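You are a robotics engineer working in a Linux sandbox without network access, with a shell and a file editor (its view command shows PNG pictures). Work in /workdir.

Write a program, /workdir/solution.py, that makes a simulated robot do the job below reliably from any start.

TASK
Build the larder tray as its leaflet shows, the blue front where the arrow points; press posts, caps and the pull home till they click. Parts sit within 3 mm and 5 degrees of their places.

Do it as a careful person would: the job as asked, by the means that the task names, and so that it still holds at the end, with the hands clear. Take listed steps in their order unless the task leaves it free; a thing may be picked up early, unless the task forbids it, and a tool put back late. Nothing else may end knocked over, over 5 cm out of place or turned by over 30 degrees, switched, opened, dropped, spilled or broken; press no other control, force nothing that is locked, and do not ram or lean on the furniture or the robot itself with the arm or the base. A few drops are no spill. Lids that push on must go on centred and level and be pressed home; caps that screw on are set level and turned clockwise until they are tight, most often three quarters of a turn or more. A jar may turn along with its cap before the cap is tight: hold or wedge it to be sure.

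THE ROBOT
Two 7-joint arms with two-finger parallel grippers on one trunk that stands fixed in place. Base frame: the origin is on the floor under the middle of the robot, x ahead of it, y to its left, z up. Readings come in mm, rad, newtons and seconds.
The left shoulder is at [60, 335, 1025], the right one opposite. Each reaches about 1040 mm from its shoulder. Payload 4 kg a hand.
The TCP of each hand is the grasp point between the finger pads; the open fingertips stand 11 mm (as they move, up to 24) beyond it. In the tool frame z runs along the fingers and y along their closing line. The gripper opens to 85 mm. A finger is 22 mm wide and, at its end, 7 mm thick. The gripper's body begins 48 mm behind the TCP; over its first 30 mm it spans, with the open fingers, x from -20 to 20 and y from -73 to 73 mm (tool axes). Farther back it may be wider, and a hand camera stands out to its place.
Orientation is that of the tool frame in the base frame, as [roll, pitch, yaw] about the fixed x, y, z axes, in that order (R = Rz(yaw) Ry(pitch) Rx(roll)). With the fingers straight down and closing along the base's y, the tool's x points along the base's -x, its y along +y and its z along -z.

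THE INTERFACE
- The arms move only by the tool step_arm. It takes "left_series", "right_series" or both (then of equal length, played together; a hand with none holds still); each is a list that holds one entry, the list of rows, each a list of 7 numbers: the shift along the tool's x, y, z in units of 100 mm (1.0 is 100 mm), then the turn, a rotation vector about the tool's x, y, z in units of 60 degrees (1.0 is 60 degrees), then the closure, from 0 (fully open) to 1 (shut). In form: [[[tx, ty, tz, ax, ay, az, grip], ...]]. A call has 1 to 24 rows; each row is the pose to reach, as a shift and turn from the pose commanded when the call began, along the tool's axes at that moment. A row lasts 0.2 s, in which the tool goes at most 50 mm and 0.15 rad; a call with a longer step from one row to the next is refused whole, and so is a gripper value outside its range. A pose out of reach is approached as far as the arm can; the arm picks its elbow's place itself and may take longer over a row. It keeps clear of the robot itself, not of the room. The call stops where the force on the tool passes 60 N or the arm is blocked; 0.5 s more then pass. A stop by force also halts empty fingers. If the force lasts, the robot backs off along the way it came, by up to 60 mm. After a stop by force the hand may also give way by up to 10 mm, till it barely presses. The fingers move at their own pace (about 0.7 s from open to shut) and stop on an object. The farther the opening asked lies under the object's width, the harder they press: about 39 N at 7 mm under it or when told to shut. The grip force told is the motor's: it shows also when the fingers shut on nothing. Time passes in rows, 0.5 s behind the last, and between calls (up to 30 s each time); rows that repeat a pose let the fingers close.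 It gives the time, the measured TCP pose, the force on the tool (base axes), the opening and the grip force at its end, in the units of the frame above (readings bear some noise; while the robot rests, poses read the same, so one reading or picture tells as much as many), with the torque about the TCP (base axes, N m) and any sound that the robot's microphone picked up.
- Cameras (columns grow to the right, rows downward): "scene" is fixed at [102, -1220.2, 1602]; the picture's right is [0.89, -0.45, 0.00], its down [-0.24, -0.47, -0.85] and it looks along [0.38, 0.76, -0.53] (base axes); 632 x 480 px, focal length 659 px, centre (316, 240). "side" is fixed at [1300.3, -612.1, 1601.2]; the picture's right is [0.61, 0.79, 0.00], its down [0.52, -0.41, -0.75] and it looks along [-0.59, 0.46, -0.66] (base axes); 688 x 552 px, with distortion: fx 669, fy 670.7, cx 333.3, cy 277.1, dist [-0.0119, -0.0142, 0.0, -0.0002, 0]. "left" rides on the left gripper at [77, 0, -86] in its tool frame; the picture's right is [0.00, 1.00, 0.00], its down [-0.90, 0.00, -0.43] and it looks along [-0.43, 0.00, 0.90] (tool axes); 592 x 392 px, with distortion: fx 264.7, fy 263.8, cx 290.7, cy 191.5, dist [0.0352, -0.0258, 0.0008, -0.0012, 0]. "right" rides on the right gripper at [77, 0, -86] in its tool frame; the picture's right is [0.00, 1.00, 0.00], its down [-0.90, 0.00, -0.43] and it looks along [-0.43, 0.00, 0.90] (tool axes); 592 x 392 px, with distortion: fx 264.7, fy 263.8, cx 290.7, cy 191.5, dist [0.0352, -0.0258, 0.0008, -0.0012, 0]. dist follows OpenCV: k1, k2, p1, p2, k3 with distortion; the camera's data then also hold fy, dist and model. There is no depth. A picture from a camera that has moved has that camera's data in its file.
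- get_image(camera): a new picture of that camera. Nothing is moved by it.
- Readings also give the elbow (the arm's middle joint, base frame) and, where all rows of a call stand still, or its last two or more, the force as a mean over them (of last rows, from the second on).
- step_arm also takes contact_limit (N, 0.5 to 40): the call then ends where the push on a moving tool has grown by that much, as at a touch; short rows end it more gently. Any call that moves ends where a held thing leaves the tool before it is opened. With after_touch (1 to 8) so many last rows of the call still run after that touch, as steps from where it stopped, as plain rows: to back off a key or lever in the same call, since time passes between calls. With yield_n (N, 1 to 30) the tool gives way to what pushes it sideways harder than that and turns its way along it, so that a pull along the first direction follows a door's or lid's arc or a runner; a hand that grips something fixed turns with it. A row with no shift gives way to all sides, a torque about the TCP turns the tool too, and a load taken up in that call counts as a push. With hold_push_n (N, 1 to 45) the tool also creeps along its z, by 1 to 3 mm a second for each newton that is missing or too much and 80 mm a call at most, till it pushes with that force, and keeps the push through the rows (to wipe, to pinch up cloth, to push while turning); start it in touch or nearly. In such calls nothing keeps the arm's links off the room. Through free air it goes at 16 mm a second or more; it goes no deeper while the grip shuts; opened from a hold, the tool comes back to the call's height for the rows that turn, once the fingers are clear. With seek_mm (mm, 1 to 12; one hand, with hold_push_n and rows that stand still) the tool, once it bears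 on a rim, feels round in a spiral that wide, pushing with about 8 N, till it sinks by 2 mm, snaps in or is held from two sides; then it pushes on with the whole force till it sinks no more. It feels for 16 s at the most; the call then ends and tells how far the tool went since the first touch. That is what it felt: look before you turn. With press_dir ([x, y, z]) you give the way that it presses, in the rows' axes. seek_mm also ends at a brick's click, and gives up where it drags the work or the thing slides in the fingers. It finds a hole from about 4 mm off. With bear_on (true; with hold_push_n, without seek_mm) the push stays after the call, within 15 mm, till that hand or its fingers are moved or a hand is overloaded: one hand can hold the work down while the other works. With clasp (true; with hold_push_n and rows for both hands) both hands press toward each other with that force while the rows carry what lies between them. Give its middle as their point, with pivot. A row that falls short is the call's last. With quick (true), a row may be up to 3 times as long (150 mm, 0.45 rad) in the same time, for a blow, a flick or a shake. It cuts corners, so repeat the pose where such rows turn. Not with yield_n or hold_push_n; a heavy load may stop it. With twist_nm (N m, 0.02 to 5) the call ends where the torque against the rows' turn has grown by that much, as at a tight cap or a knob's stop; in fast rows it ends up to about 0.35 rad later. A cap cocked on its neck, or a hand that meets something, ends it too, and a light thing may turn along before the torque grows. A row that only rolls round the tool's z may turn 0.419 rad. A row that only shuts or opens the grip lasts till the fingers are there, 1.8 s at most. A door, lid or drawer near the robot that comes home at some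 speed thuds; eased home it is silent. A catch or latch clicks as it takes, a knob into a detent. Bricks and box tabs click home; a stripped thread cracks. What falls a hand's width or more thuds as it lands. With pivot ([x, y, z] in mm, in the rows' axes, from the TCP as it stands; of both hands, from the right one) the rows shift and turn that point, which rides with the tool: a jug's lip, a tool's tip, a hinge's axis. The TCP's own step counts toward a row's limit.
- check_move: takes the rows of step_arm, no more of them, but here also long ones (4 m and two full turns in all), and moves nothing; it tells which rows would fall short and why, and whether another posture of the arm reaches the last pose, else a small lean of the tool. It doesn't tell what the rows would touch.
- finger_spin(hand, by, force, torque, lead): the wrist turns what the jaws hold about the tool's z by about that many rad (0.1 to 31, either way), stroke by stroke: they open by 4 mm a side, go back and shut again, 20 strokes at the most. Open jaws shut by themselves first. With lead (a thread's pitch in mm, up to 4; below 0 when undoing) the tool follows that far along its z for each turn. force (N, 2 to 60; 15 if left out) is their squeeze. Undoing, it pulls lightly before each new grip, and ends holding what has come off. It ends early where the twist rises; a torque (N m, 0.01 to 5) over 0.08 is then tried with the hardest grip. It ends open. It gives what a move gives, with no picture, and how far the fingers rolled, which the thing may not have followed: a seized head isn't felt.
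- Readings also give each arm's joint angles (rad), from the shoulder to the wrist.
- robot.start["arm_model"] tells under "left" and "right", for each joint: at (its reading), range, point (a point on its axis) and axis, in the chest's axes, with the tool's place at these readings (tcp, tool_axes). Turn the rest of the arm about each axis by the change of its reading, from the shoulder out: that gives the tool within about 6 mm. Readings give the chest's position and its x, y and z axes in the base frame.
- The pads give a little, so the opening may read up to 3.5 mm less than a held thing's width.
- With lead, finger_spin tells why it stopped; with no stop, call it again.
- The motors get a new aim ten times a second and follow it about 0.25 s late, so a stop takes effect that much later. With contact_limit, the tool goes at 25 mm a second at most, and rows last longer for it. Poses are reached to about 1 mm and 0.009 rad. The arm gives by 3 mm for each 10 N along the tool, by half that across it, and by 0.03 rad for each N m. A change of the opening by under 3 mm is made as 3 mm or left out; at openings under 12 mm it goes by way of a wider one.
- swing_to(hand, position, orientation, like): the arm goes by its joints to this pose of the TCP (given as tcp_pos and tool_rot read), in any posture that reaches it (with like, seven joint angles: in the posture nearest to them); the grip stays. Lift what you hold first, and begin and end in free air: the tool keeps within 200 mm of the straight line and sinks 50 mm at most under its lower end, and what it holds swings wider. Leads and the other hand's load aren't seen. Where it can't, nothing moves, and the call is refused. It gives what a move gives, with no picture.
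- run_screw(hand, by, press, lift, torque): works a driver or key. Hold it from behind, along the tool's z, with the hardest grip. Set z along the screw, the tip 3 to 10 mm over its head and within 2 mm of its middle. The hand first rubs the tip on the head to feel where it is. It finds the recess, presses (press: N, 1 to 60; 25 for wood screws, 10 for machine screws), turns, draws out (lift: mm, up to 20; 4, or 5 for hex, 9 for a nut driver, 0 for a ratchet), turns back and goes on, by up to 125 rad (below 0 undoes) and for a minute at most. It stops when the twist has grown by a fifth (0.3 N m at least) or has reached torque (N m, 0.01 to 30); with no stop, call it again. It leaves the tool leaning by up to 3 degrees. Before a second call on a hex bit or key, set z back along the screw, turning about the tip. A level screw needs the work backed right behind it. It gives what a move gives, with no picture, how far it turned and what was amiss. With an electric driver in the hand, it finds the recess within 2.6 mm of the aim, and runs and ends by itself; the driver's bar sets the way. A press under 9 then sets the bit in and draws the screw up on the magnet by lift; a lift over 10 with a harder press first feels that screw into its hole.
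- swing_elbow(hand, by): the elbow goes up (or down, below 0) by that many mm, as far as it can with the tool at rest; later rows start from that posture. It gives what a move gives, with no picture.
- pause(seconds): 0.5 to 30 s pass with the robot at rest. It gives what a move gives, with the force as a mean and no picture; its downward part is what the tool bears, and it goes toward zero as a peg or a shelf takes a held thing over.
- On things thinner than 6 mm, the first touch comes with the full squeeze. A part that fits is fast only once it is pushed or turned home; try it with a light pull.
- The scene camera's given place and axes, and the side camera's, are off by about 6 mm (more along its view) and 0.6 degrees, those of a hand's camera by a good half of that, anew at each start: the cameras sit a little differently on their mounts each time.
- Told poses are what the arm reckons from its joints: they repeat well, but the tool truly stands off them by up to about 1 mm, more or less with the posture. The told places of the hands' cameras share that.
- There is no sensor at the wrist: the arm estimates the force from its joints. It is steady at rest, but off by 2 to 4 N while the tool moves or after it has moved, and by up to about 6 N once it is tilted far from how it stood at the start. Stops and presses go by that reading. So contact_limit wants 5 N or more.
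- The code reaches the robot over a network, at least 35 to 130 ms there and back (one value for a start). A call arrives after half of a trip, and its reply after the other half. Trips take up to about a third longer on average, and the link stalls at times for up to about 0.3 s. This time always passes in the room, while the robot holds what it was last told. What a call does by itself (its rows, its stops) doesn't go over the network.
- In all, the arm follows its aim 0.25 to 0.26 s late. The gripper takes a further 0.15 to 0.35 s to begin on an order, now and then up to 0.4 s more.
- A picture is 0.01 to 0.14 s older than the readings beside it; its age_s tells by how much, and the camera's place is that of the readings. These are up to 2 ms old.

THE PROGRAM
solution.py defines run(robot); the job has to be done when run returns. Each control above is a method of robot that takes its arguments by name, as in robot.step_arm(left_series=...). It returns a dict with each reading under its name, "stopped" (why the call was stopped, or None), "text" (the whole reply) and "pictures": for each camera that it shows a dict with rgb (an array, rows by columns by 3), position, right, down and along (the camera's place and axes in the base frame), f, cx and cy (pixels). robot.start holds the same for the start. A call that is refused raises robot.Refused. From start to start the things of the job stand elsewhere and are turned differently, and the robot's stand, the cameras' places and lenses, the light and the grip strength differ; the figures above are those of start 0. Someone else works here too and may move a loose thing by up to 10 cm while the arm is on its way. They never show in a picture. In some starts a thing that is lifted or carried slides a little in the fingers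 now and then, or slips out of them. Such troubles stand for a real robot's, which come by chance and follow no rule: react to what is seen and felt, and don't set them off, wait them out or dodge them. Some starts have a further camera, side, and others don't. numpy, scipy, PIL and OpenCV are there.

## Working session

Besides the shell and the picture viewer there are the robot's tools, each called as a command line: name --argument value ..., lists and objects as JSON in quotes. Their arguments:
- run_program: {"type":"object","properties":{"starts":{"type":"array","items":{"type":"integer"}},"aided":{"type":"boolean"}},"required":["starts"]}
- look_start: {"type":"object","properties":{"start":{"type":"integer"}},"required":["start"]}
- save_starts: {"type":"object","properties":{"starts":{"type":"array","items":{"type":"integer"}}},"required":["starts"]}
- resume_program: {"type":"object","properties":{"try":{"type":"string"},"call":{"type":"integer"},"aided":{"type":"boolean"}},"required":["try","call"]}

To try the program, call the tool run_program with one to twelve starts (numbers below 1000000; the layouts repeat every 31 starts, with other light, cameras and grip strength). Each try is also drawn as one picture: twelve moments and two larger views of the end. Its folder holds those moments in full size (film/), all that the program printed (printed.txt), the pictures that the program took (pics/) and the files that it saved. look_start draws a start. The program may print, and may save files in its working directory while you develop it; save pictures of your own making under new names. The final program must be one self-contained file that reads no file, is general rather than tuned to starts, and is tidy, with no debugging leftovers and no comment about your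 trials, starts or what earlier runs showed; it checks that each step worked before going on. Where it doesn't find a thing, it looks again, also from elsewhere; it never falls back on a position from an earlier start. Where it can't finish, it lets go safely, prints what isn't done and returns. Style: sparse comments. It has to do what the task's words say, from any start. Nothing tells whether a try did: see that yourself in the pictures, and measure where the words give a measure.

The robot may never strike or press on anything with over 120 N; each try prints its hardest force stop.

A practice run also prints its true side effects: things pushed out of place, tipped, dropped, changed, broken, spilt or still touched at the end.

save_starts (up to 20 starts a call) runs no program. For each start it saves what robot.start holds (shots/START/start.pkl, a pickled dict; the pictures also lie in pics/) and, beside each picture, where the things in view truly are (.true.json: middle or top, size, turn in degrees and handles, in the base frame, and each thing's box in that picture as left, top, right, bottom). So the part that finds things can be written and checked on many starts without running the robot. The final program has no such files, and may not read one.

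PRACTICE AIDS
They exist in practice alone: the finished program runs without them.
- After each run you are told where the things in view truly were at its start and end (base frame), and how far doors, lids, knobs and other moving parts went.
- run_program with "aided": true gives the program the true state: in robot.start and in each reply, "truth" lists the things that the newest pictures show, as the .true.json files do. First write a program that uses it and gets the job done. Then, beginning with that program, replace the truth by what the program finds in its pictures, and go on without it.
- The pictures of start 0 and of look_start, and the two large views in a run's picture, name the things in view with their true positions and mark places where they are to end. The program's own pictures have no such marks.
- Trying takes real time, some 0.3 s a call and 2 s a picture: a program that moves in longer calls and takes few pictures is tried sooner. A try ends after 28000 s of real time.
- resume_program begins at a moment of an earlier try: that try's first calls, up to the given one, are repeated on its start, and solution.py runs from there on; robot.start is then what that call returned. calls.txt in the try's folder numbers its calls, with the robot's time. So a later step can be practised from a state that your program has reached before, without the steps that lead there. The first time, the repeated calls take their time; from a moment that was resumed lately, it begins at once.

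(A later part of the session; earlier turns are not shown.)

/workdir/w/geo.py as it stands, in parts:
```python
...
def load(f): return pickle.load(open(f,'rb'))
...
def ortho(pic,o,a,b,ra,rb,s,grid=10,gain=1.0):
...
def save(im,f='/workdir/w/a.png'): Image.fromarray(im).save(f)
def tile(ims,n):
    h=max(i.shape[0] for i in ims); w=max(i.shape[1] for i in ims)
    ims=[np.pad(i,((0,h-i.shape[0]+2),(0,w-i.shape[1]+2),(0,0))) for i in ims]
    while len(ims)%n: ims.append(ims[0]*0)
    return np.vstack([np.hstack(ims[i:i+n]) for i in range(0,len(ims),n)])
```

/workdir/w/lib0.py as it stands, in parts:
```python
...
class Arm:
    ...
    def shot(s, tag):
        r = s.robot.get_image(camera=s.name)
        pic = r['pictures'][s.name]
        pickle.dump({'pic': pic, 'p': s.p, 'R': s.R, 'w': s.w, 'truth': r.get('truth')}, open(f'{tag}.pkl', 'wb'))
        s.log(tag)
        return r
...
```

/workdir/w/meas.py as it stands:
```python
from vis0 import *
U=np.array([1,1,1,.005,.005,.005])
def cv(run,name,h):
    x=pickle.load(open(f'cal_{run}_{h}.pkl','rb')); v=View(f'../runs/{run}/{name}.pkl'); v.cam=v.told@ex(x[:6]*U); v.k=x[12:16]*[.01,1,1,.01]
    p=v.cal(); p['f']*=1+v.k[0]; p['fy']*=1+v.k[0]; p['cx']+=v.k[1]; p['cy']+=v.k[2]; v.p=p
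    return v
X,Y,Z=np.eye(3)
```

View /workdir/w/m.png

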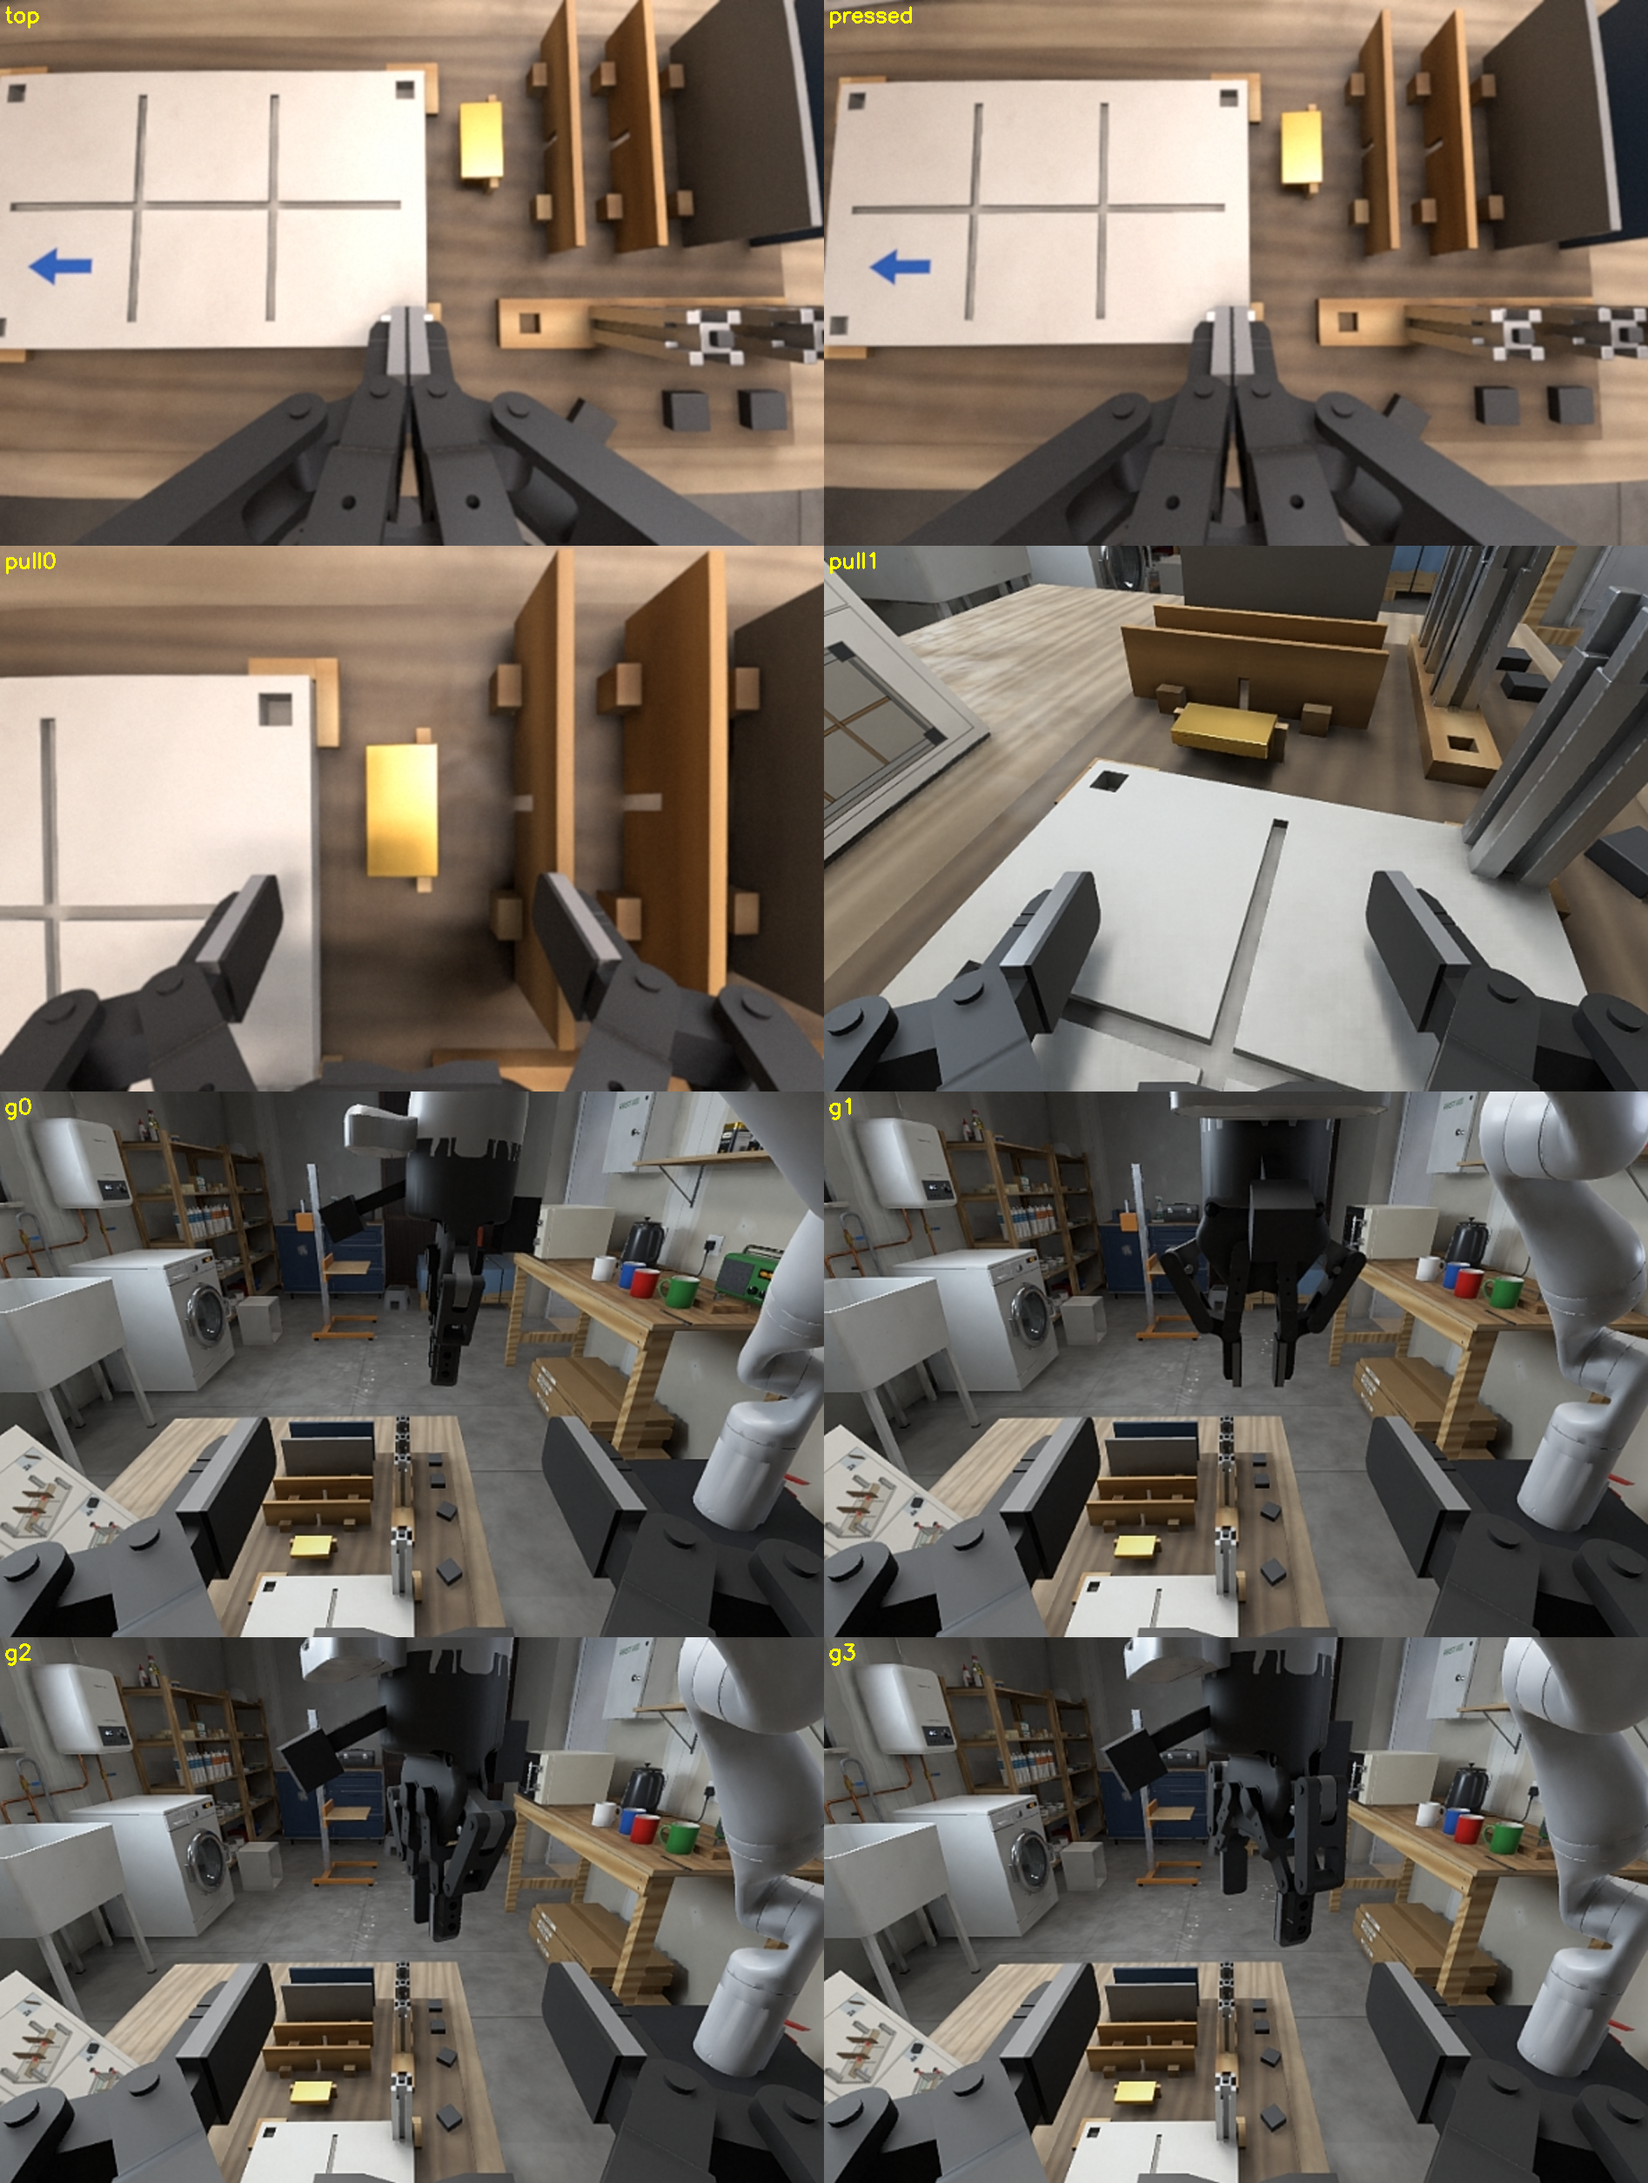

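```bash
cd /workdir/w; cat > t1.py <<'E'
from meas import *
import shutil
for h in 'lr': shutil.copy(f'cal_006_start0_{h}.pkl',f'cal_009_start0_{h}.pkl')
S=load('../shots/0/start.pkl'); print(S['arm_model']['right']['range'], S['arm_model']['left']['range'])
ims=[]
v=cv('009_start0','g0','l'); ims.append(ortho(v.p,(600,-100,1150),X,Z,(-70,120),(-35,200),4,10,2.2))
v=cv('009_start0','g1','l'); ims.append(ortho(v.p,(600,-100,1150),X,Z,(-100,100),(-35,200),4,10,2.2))
save(tile(ims,2))
ims=[]
v=cv('009_start0','pull0','r'); ims.append(ortho(v.p,(759,-245,779),X,Y,(-45,45),(-15,35),10,5))
v=cv('009_start0','pull1','l'); ims.append(ortho(v.p,(759,-221.5,779),X,Z,(-45,45),(-30,20),10,5,1.5))
v=cv('009_start0','pull1','l'); ims.append(ortho(v.p,(759,-289.5,756),X,Z,(-45,45),(0,55),10,5,1.5))
v=cv('009_start0','pull1','l'); ims.append(ortho(v.p,(715,-30.5,768),X,Y,(-45,45),(-160,-105),10,5,1.5))
save(tile(ims,2),'b.png')
E
python3 t1.py; grep -n "STOP" ../runs/009_start0/printed.txt | cut -c1-250
```

```text
[[-3.05433, 3.05433], [-2.19911, 2.19911], [-3.05433, 3.05433], [0.03491, 2.53073], [-3.05433, 3.05433], [-2.04204, 2.04204], [-3.05433, 3.05433]] [[-3.05433, 3.05433], [-2.19911, 2.19911], [-3.05433, 3.05433], [0.03491, 2.53073], [-3.05433, 3.05433], [-2.04204, 2.04204], [-3.05433, 3.05433]]
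23:STOP t=190.2 p=[ 711.9 -208.9  929.9] err=[ 21.9 -78.9  -0.1] rerr=[17.08 17.35 64.69] f=[ 0.2 -0.3 -0.5] tq=[ 0.04 -0.05  0.08] w=85.2 ff=0.1  right hand out of reach, approached as far as the arm can: row 4 (row 4: joint 7 at its end (1 is at th
24:STOP t=198.7 p=[ 719.5 -109.   791.9] err=[-7.42  9.29 42.81] rerr=[3.17 0.99 1.3 ] f=[-2.9 -5.4  2.3] tq=[ 0.35 -0.17  0.56] w=85.2 ff=0.0 stopped in row 8 (left hand): the force on the tool passed its limit at 60 N (the readings are from after t
26:STOP t=206.8 p=[ 588.7 -133.9 1138.6] err=[-11.3 -33.9 -11.4] rerr=[ 0.08 -2.92 -0.28] f=[ 0.  -0.6 -1. ] tq=[ 0.01 -0.03  0.07] w=85.2 ff=0.1  right hand out of reach, approached as far as the arm can: row 8 (row 8: joint 6, 7 at its end (1 is at
29:STOP t=217.5 p=[ 598.5 -100.5 1149.6] err=[-1.5 -0.5 -0.4] rerr=[  0.04  -0.41 105.26] f=[-0.3  1.1  1.1] tq=[-0.05 -0.05  0.03] w=24.8 ff=0.0  right hand out of reach, approached as far as the arm can: row 9 (row 9: joint 6, 7 at its end (1 is at
```

View /workdir/w/a.png

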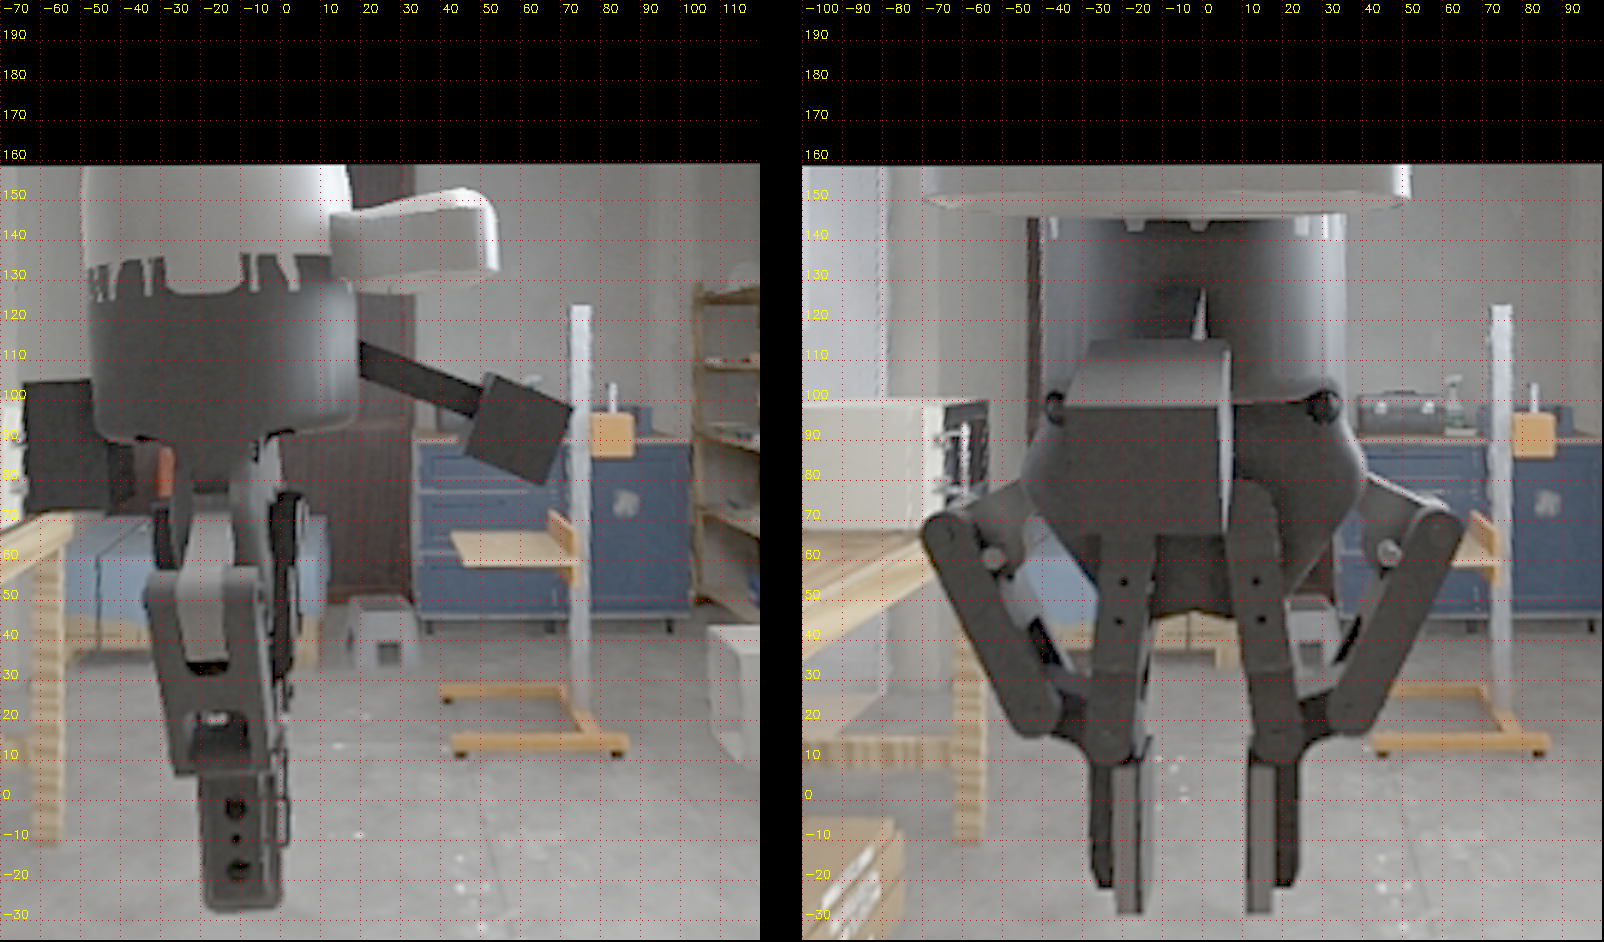

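View /workdir/w/b.png

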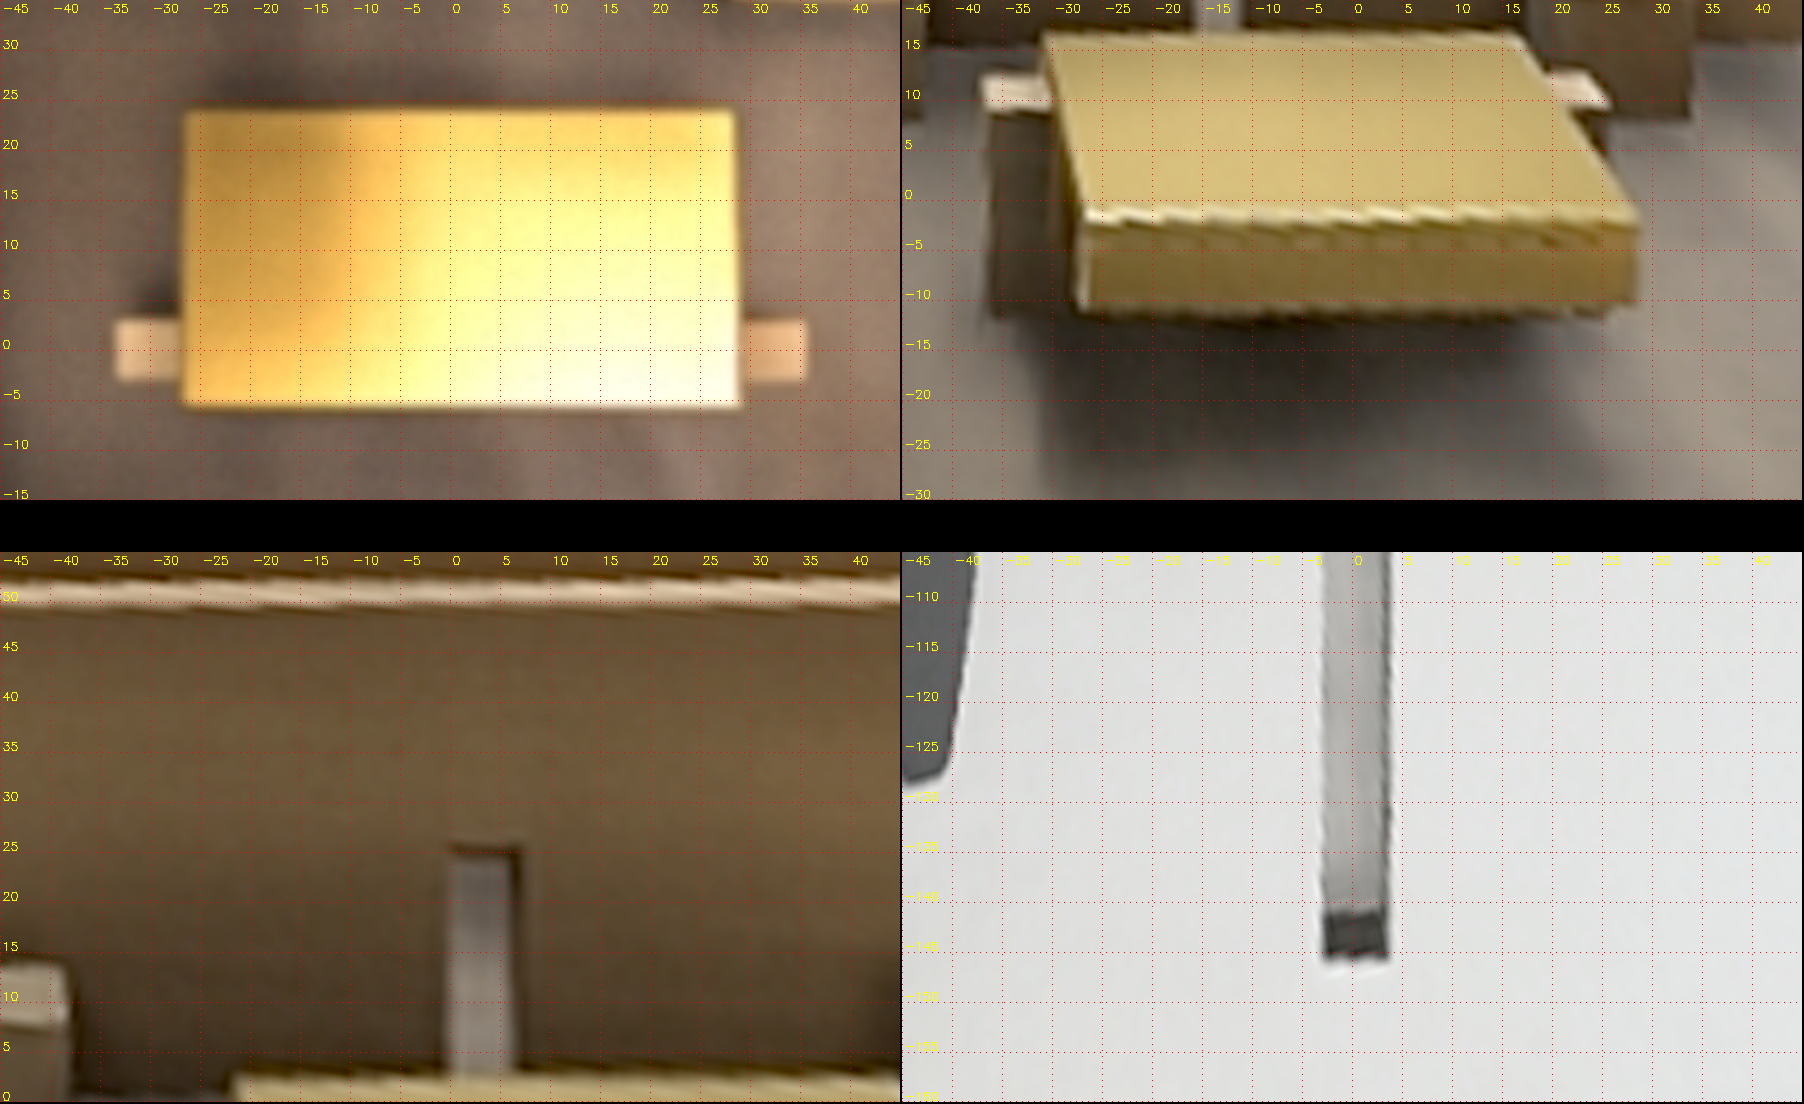

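```bash
cd /workdir/w
cat > t2.py <<'E'
from geo import *
ims=[]
for s in range(31):
    S=load(f'../shots/{s}/start.pkl'); p=S['pictures']['scene']
    im=ortho(p,(0,0,756),(0,-1,0),(1,0,0),(-250,650),(440,900),0.52,0); cv2.putText(im,str(s),(3,15),0,.6,(255,255,0),2); ims.append(im)
save(tile(ims,4))
E
python3 t2.py
```

```text
(no output)
```

View /workdir/w/a.png

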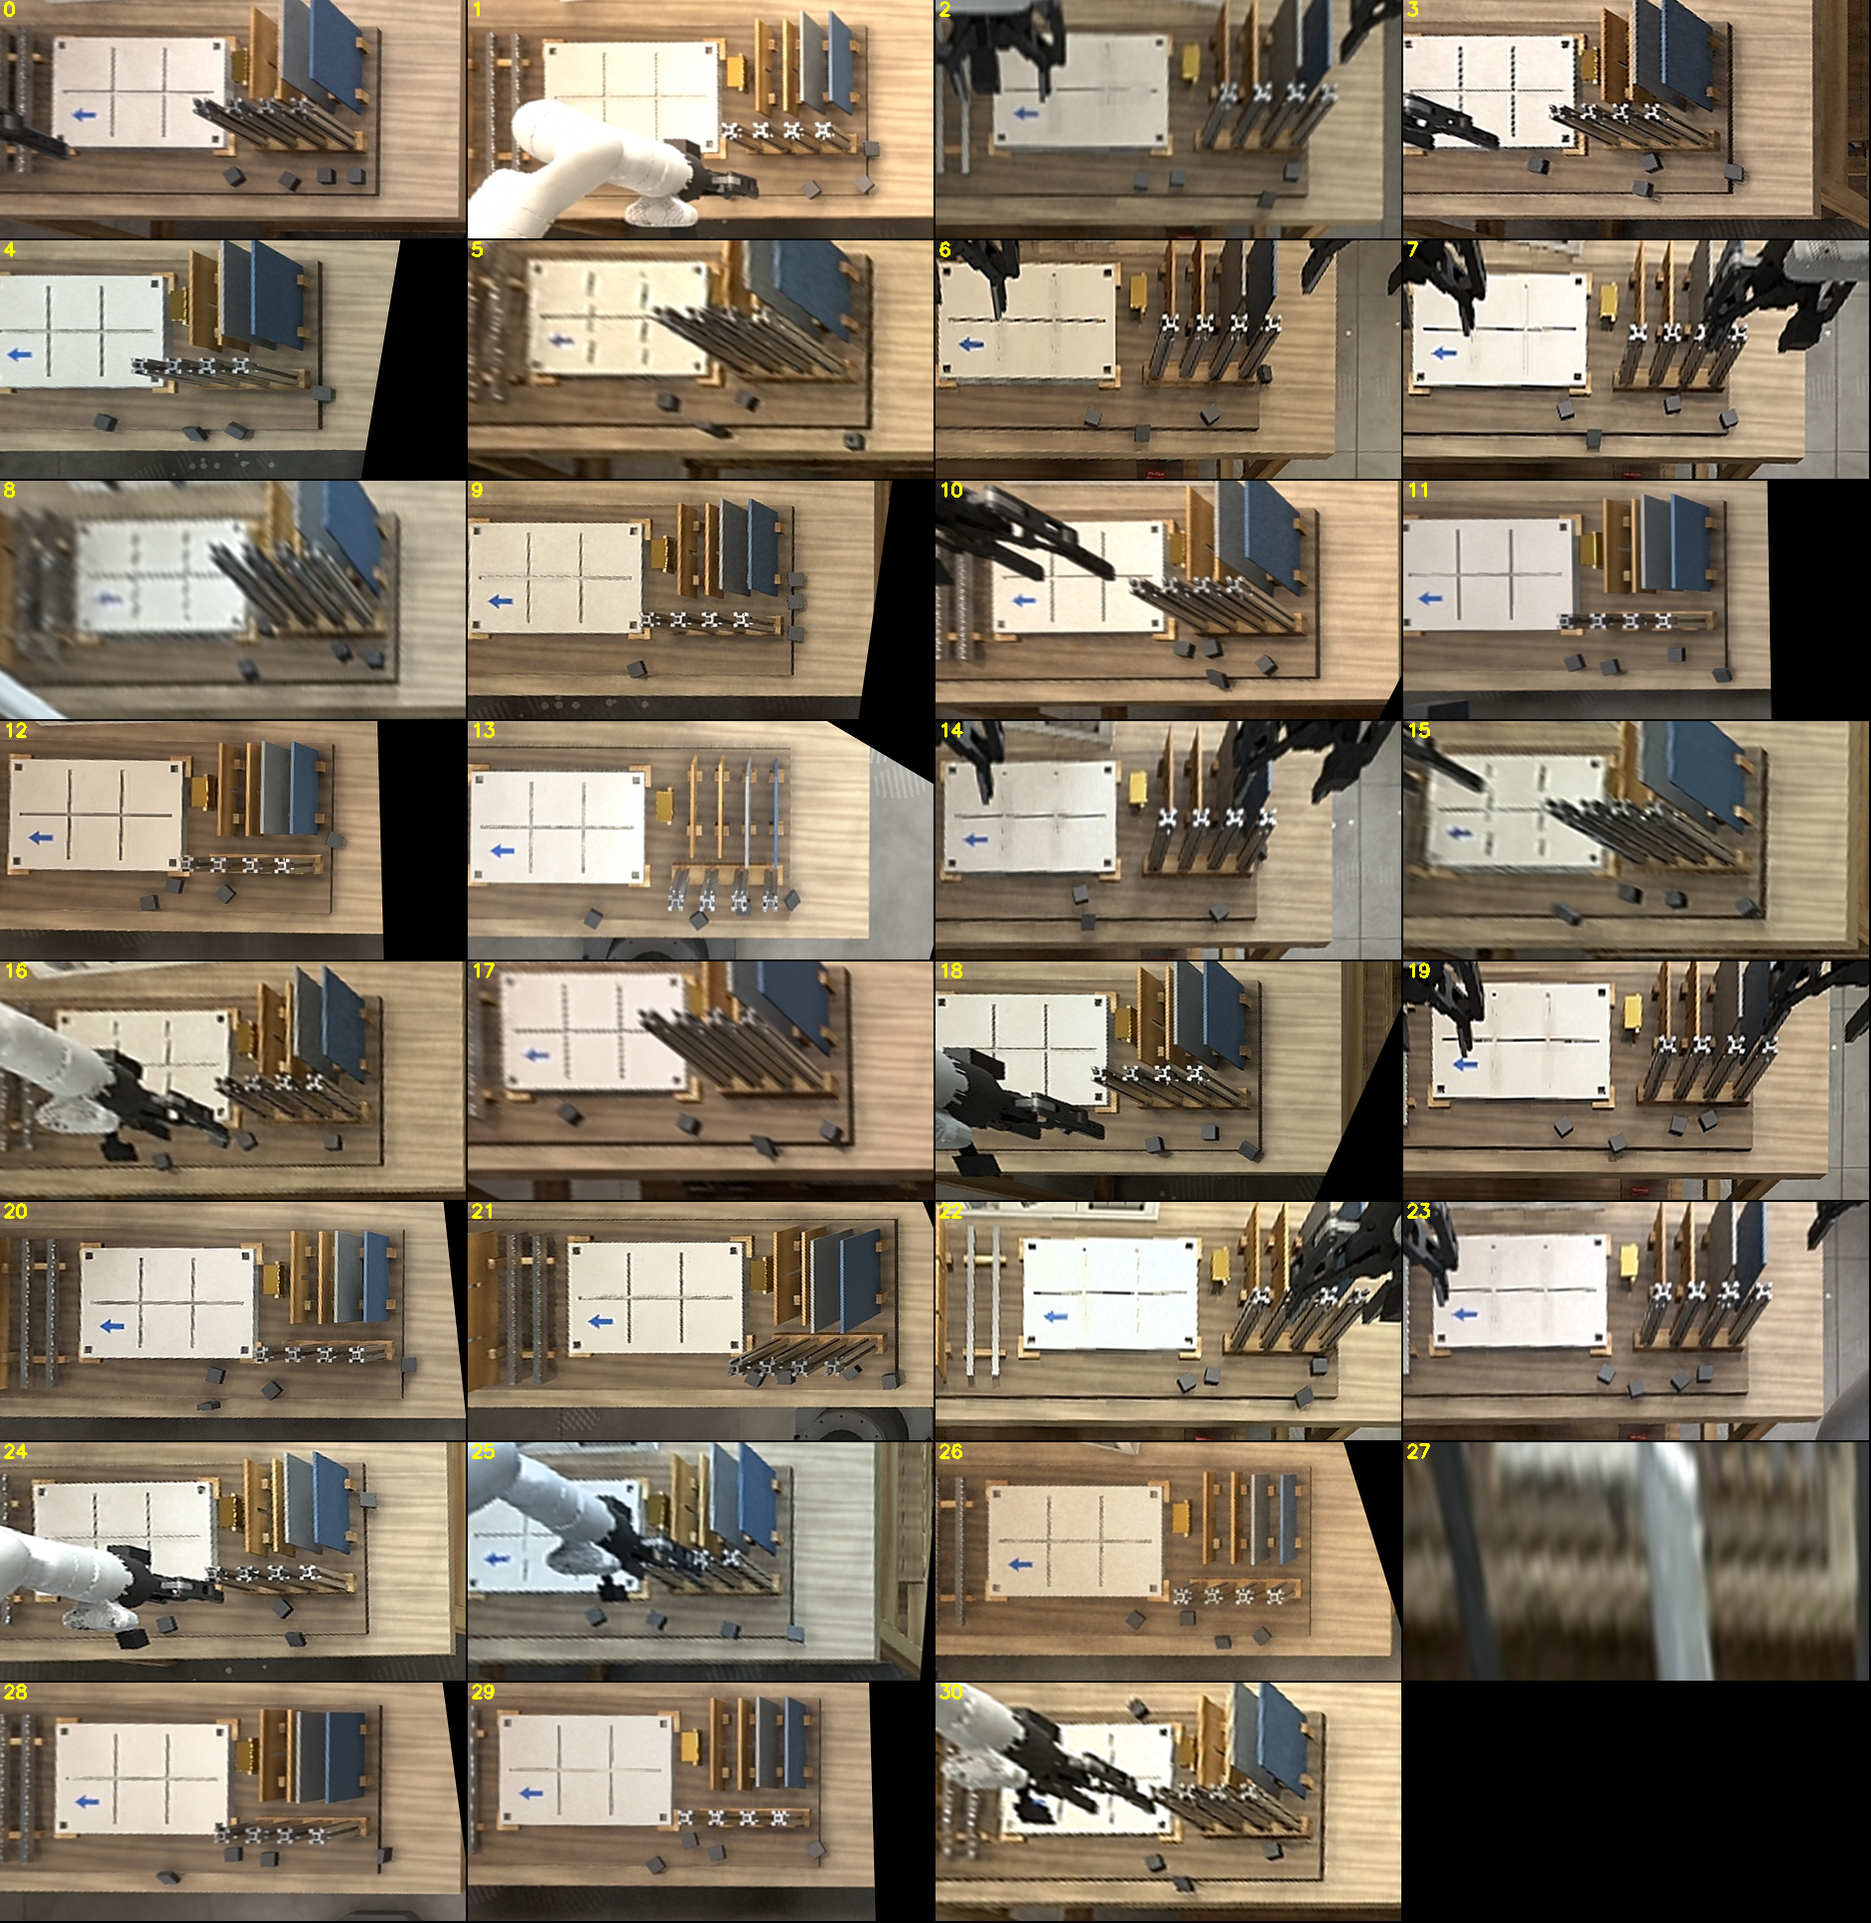

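```bash
cd /workdir/w; cat > t1.py <<'E'
from meas import *
ims=[]
v=cv('009_start0','pressed','r'); ims.append(ortho(v.p,(715,-30,765),-Y,X,(100,480),(-200,150),2.4,20,1.3))
v=cv('006_start0','rack0','l'); ims.append(ortho(v.p,(715,-30,765),-Y,X,(-480,-100),(-200,150),2.4,20,1.3))
v=cv('009_start0','pull0','r'); ims.append(ortho(v.p,(715,-30,770),-Y,X,(120,340),(-30,130),4,10,1.3))
v=cv('006_start0','rack1','l'); ims.append(ortho(v.p,(715,-30,764),-Y,X,(-350,-130),(-190,-30),4,10,1.3))
save(tile(ims,2))
E
python3 t1.py
```

```text
(no output)
```

View /workdir/w/a.png

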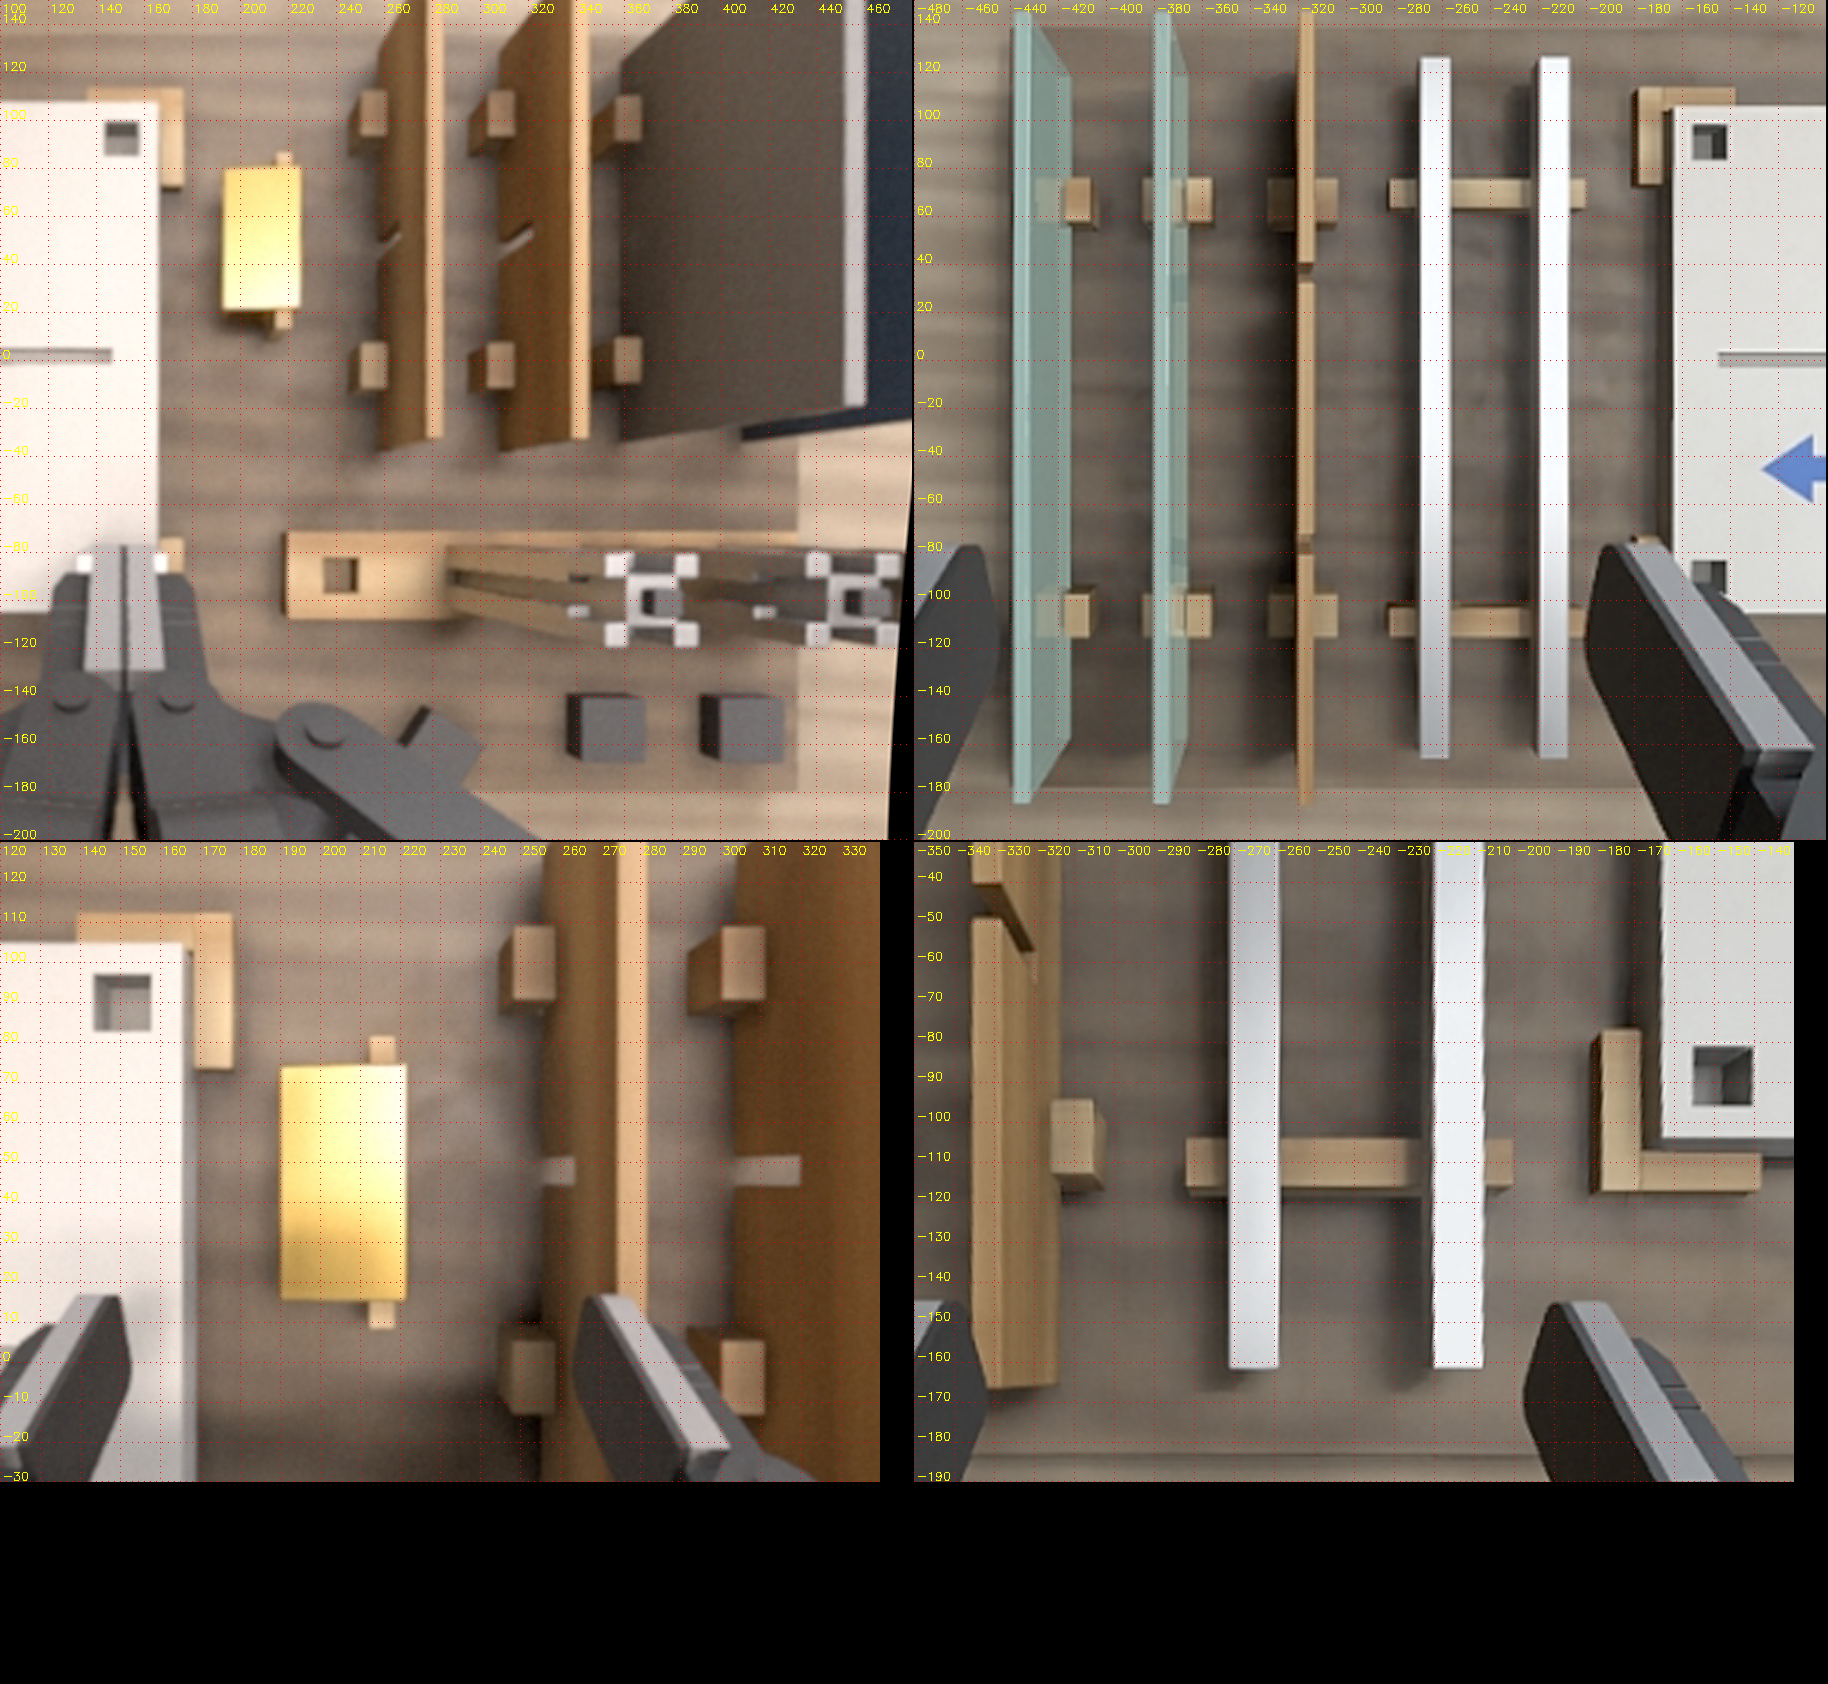

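```bash
cd /workdir/w; python3 - <<'E'
import pickle,numpy as np
np.set_printoptions(precision=1,suppress=True,linewidth=200)
for s in (0,4,9,27):
    S=pickle.load(open(f'../shots/{s}/start.pkl','rb'))
    print(s,S['chest position'],S['chest axes'],[ (h,S['arm_model'][h]['point'][:2]) for h in ('left','right')])
print({k:v for k,v in S['pictures']['left'].items() if k!='rgb'})
P=[];
for s in range(31):
    S=pickle.load(open(f'../shots/{s}/start.pkl','rb'))
    P.append(S['left_tcp_pos']+S['right_tcp_pos']+S['chest position']+[S['pictures']['left']['f'],*S['pictures']['left']['rgb'].shape[:2],S['pictures']['right']['f'],*S['pictures']['right']['rgb'].shape[:2]])
    from scipy.spatial.transform import Rotation as R
    p=S['pictures']['left']; Rt=R.from_euler('xyz',S['left_tool_rot']).as_matrix()
    P[-1]+=list(Rt.T@(np.array(p['position'])-S['left_tcp_pos']))+list(100*Rt.T@np.array(p['along']))
P=np.array(P); print(P.min(0)); print(P.max(0))
E
ls ../runs/005_start5/*.pkl | xargs -n1 basename | tr '\n' ' '
```

```text
0 [0.1, 0.1, 1024.9] [[1.0, -0.0004, 0.0], [0.0004, 1.0, 0.0], [0.0, 0.0, 1.0]] [('left', [[60.0, 330.0, -128.4], [60.2, 335.4, 0.0]]), ('right', [[60.0, -330.0, -128.4], [65.0, -328.0, 0.0]])]
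4 [-0.0, -0.1, 1024.7] [[1.0, 0.0, 0.0], [0.0, 1.0, 0.0], [0.0, 0.0, 1.0]] [('left', [[60.0, 330.0, -128.4], [59.6, 335.4, 0.0]]), ('right', [[60.0, -330.0, -128.4], [58.6, -335.2, 0.0]])]
9 [0.0, -0.2, 1024.6] [[1.0, -0.0004, 0.0], [0.0004, 1.0, 0.0], [0.0, 0.0, 1.0]] [('left', [[60.0, 330.0, -128.4], [60.7, 335.3, 0.0]]), ('right', [[60.0, -330.0, -128.4], [56.7, -334.3, 0.0]])]
27 [0.2, -0.0, 1024.7] [[1.0, -0.0004, 0.0], [0.0004, 1.0, 0.0], [0.0, 0.0, 1.0]] [('left', [[60.0, 330.0, -128.4], [64.2, 333.3, 0.0]]), ('right', [[60.0, -330.0, -128.4], [60.0, -335.4, 0.0]])]
{'position': array([ 298.8,  -18.4, 1130.5]), 'right': array([ 0.,  1., -0.]), 'down': array([0.9, 0. , 0.4]), 'along': array([ 0.4, -0. , -0.9]), 'f': 264.7, 'cx': 290.7, 'cy': 191.5, 'fy': 263.8, 'dist': array([ 0., -0.,  0., -0.,  0.]), 'model': 'radial', 'age_s': 0.108}
[ 374.9  -19.9  994.1  320.  -723.5  996.6   -0.2   -0.2 1024.6  264.7  392.   592.   264.7  392.   592.    75.1   -0.7  -85.8  -43.2   -0.2   90.2]
[ 538.9  182.9 1100.3  558.9 -193.  1098.3    0.2    0.1 1025.   264.7  392.   592.   264.7  392.   592.    77.5    0.6  -81.7  -42.8    0.2   90.4]
a_all.pkl a_base.pkl a_cap_up.pkl a_cap_up2.pkl a_grip.pkl a_held.pkl a_lift.pkl a_post_top.pkl a_post_top2.pkl a_pre.pkl a_pull.pkl a_pull2.pkl a_side.pkl a_side_low.pkl 
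```

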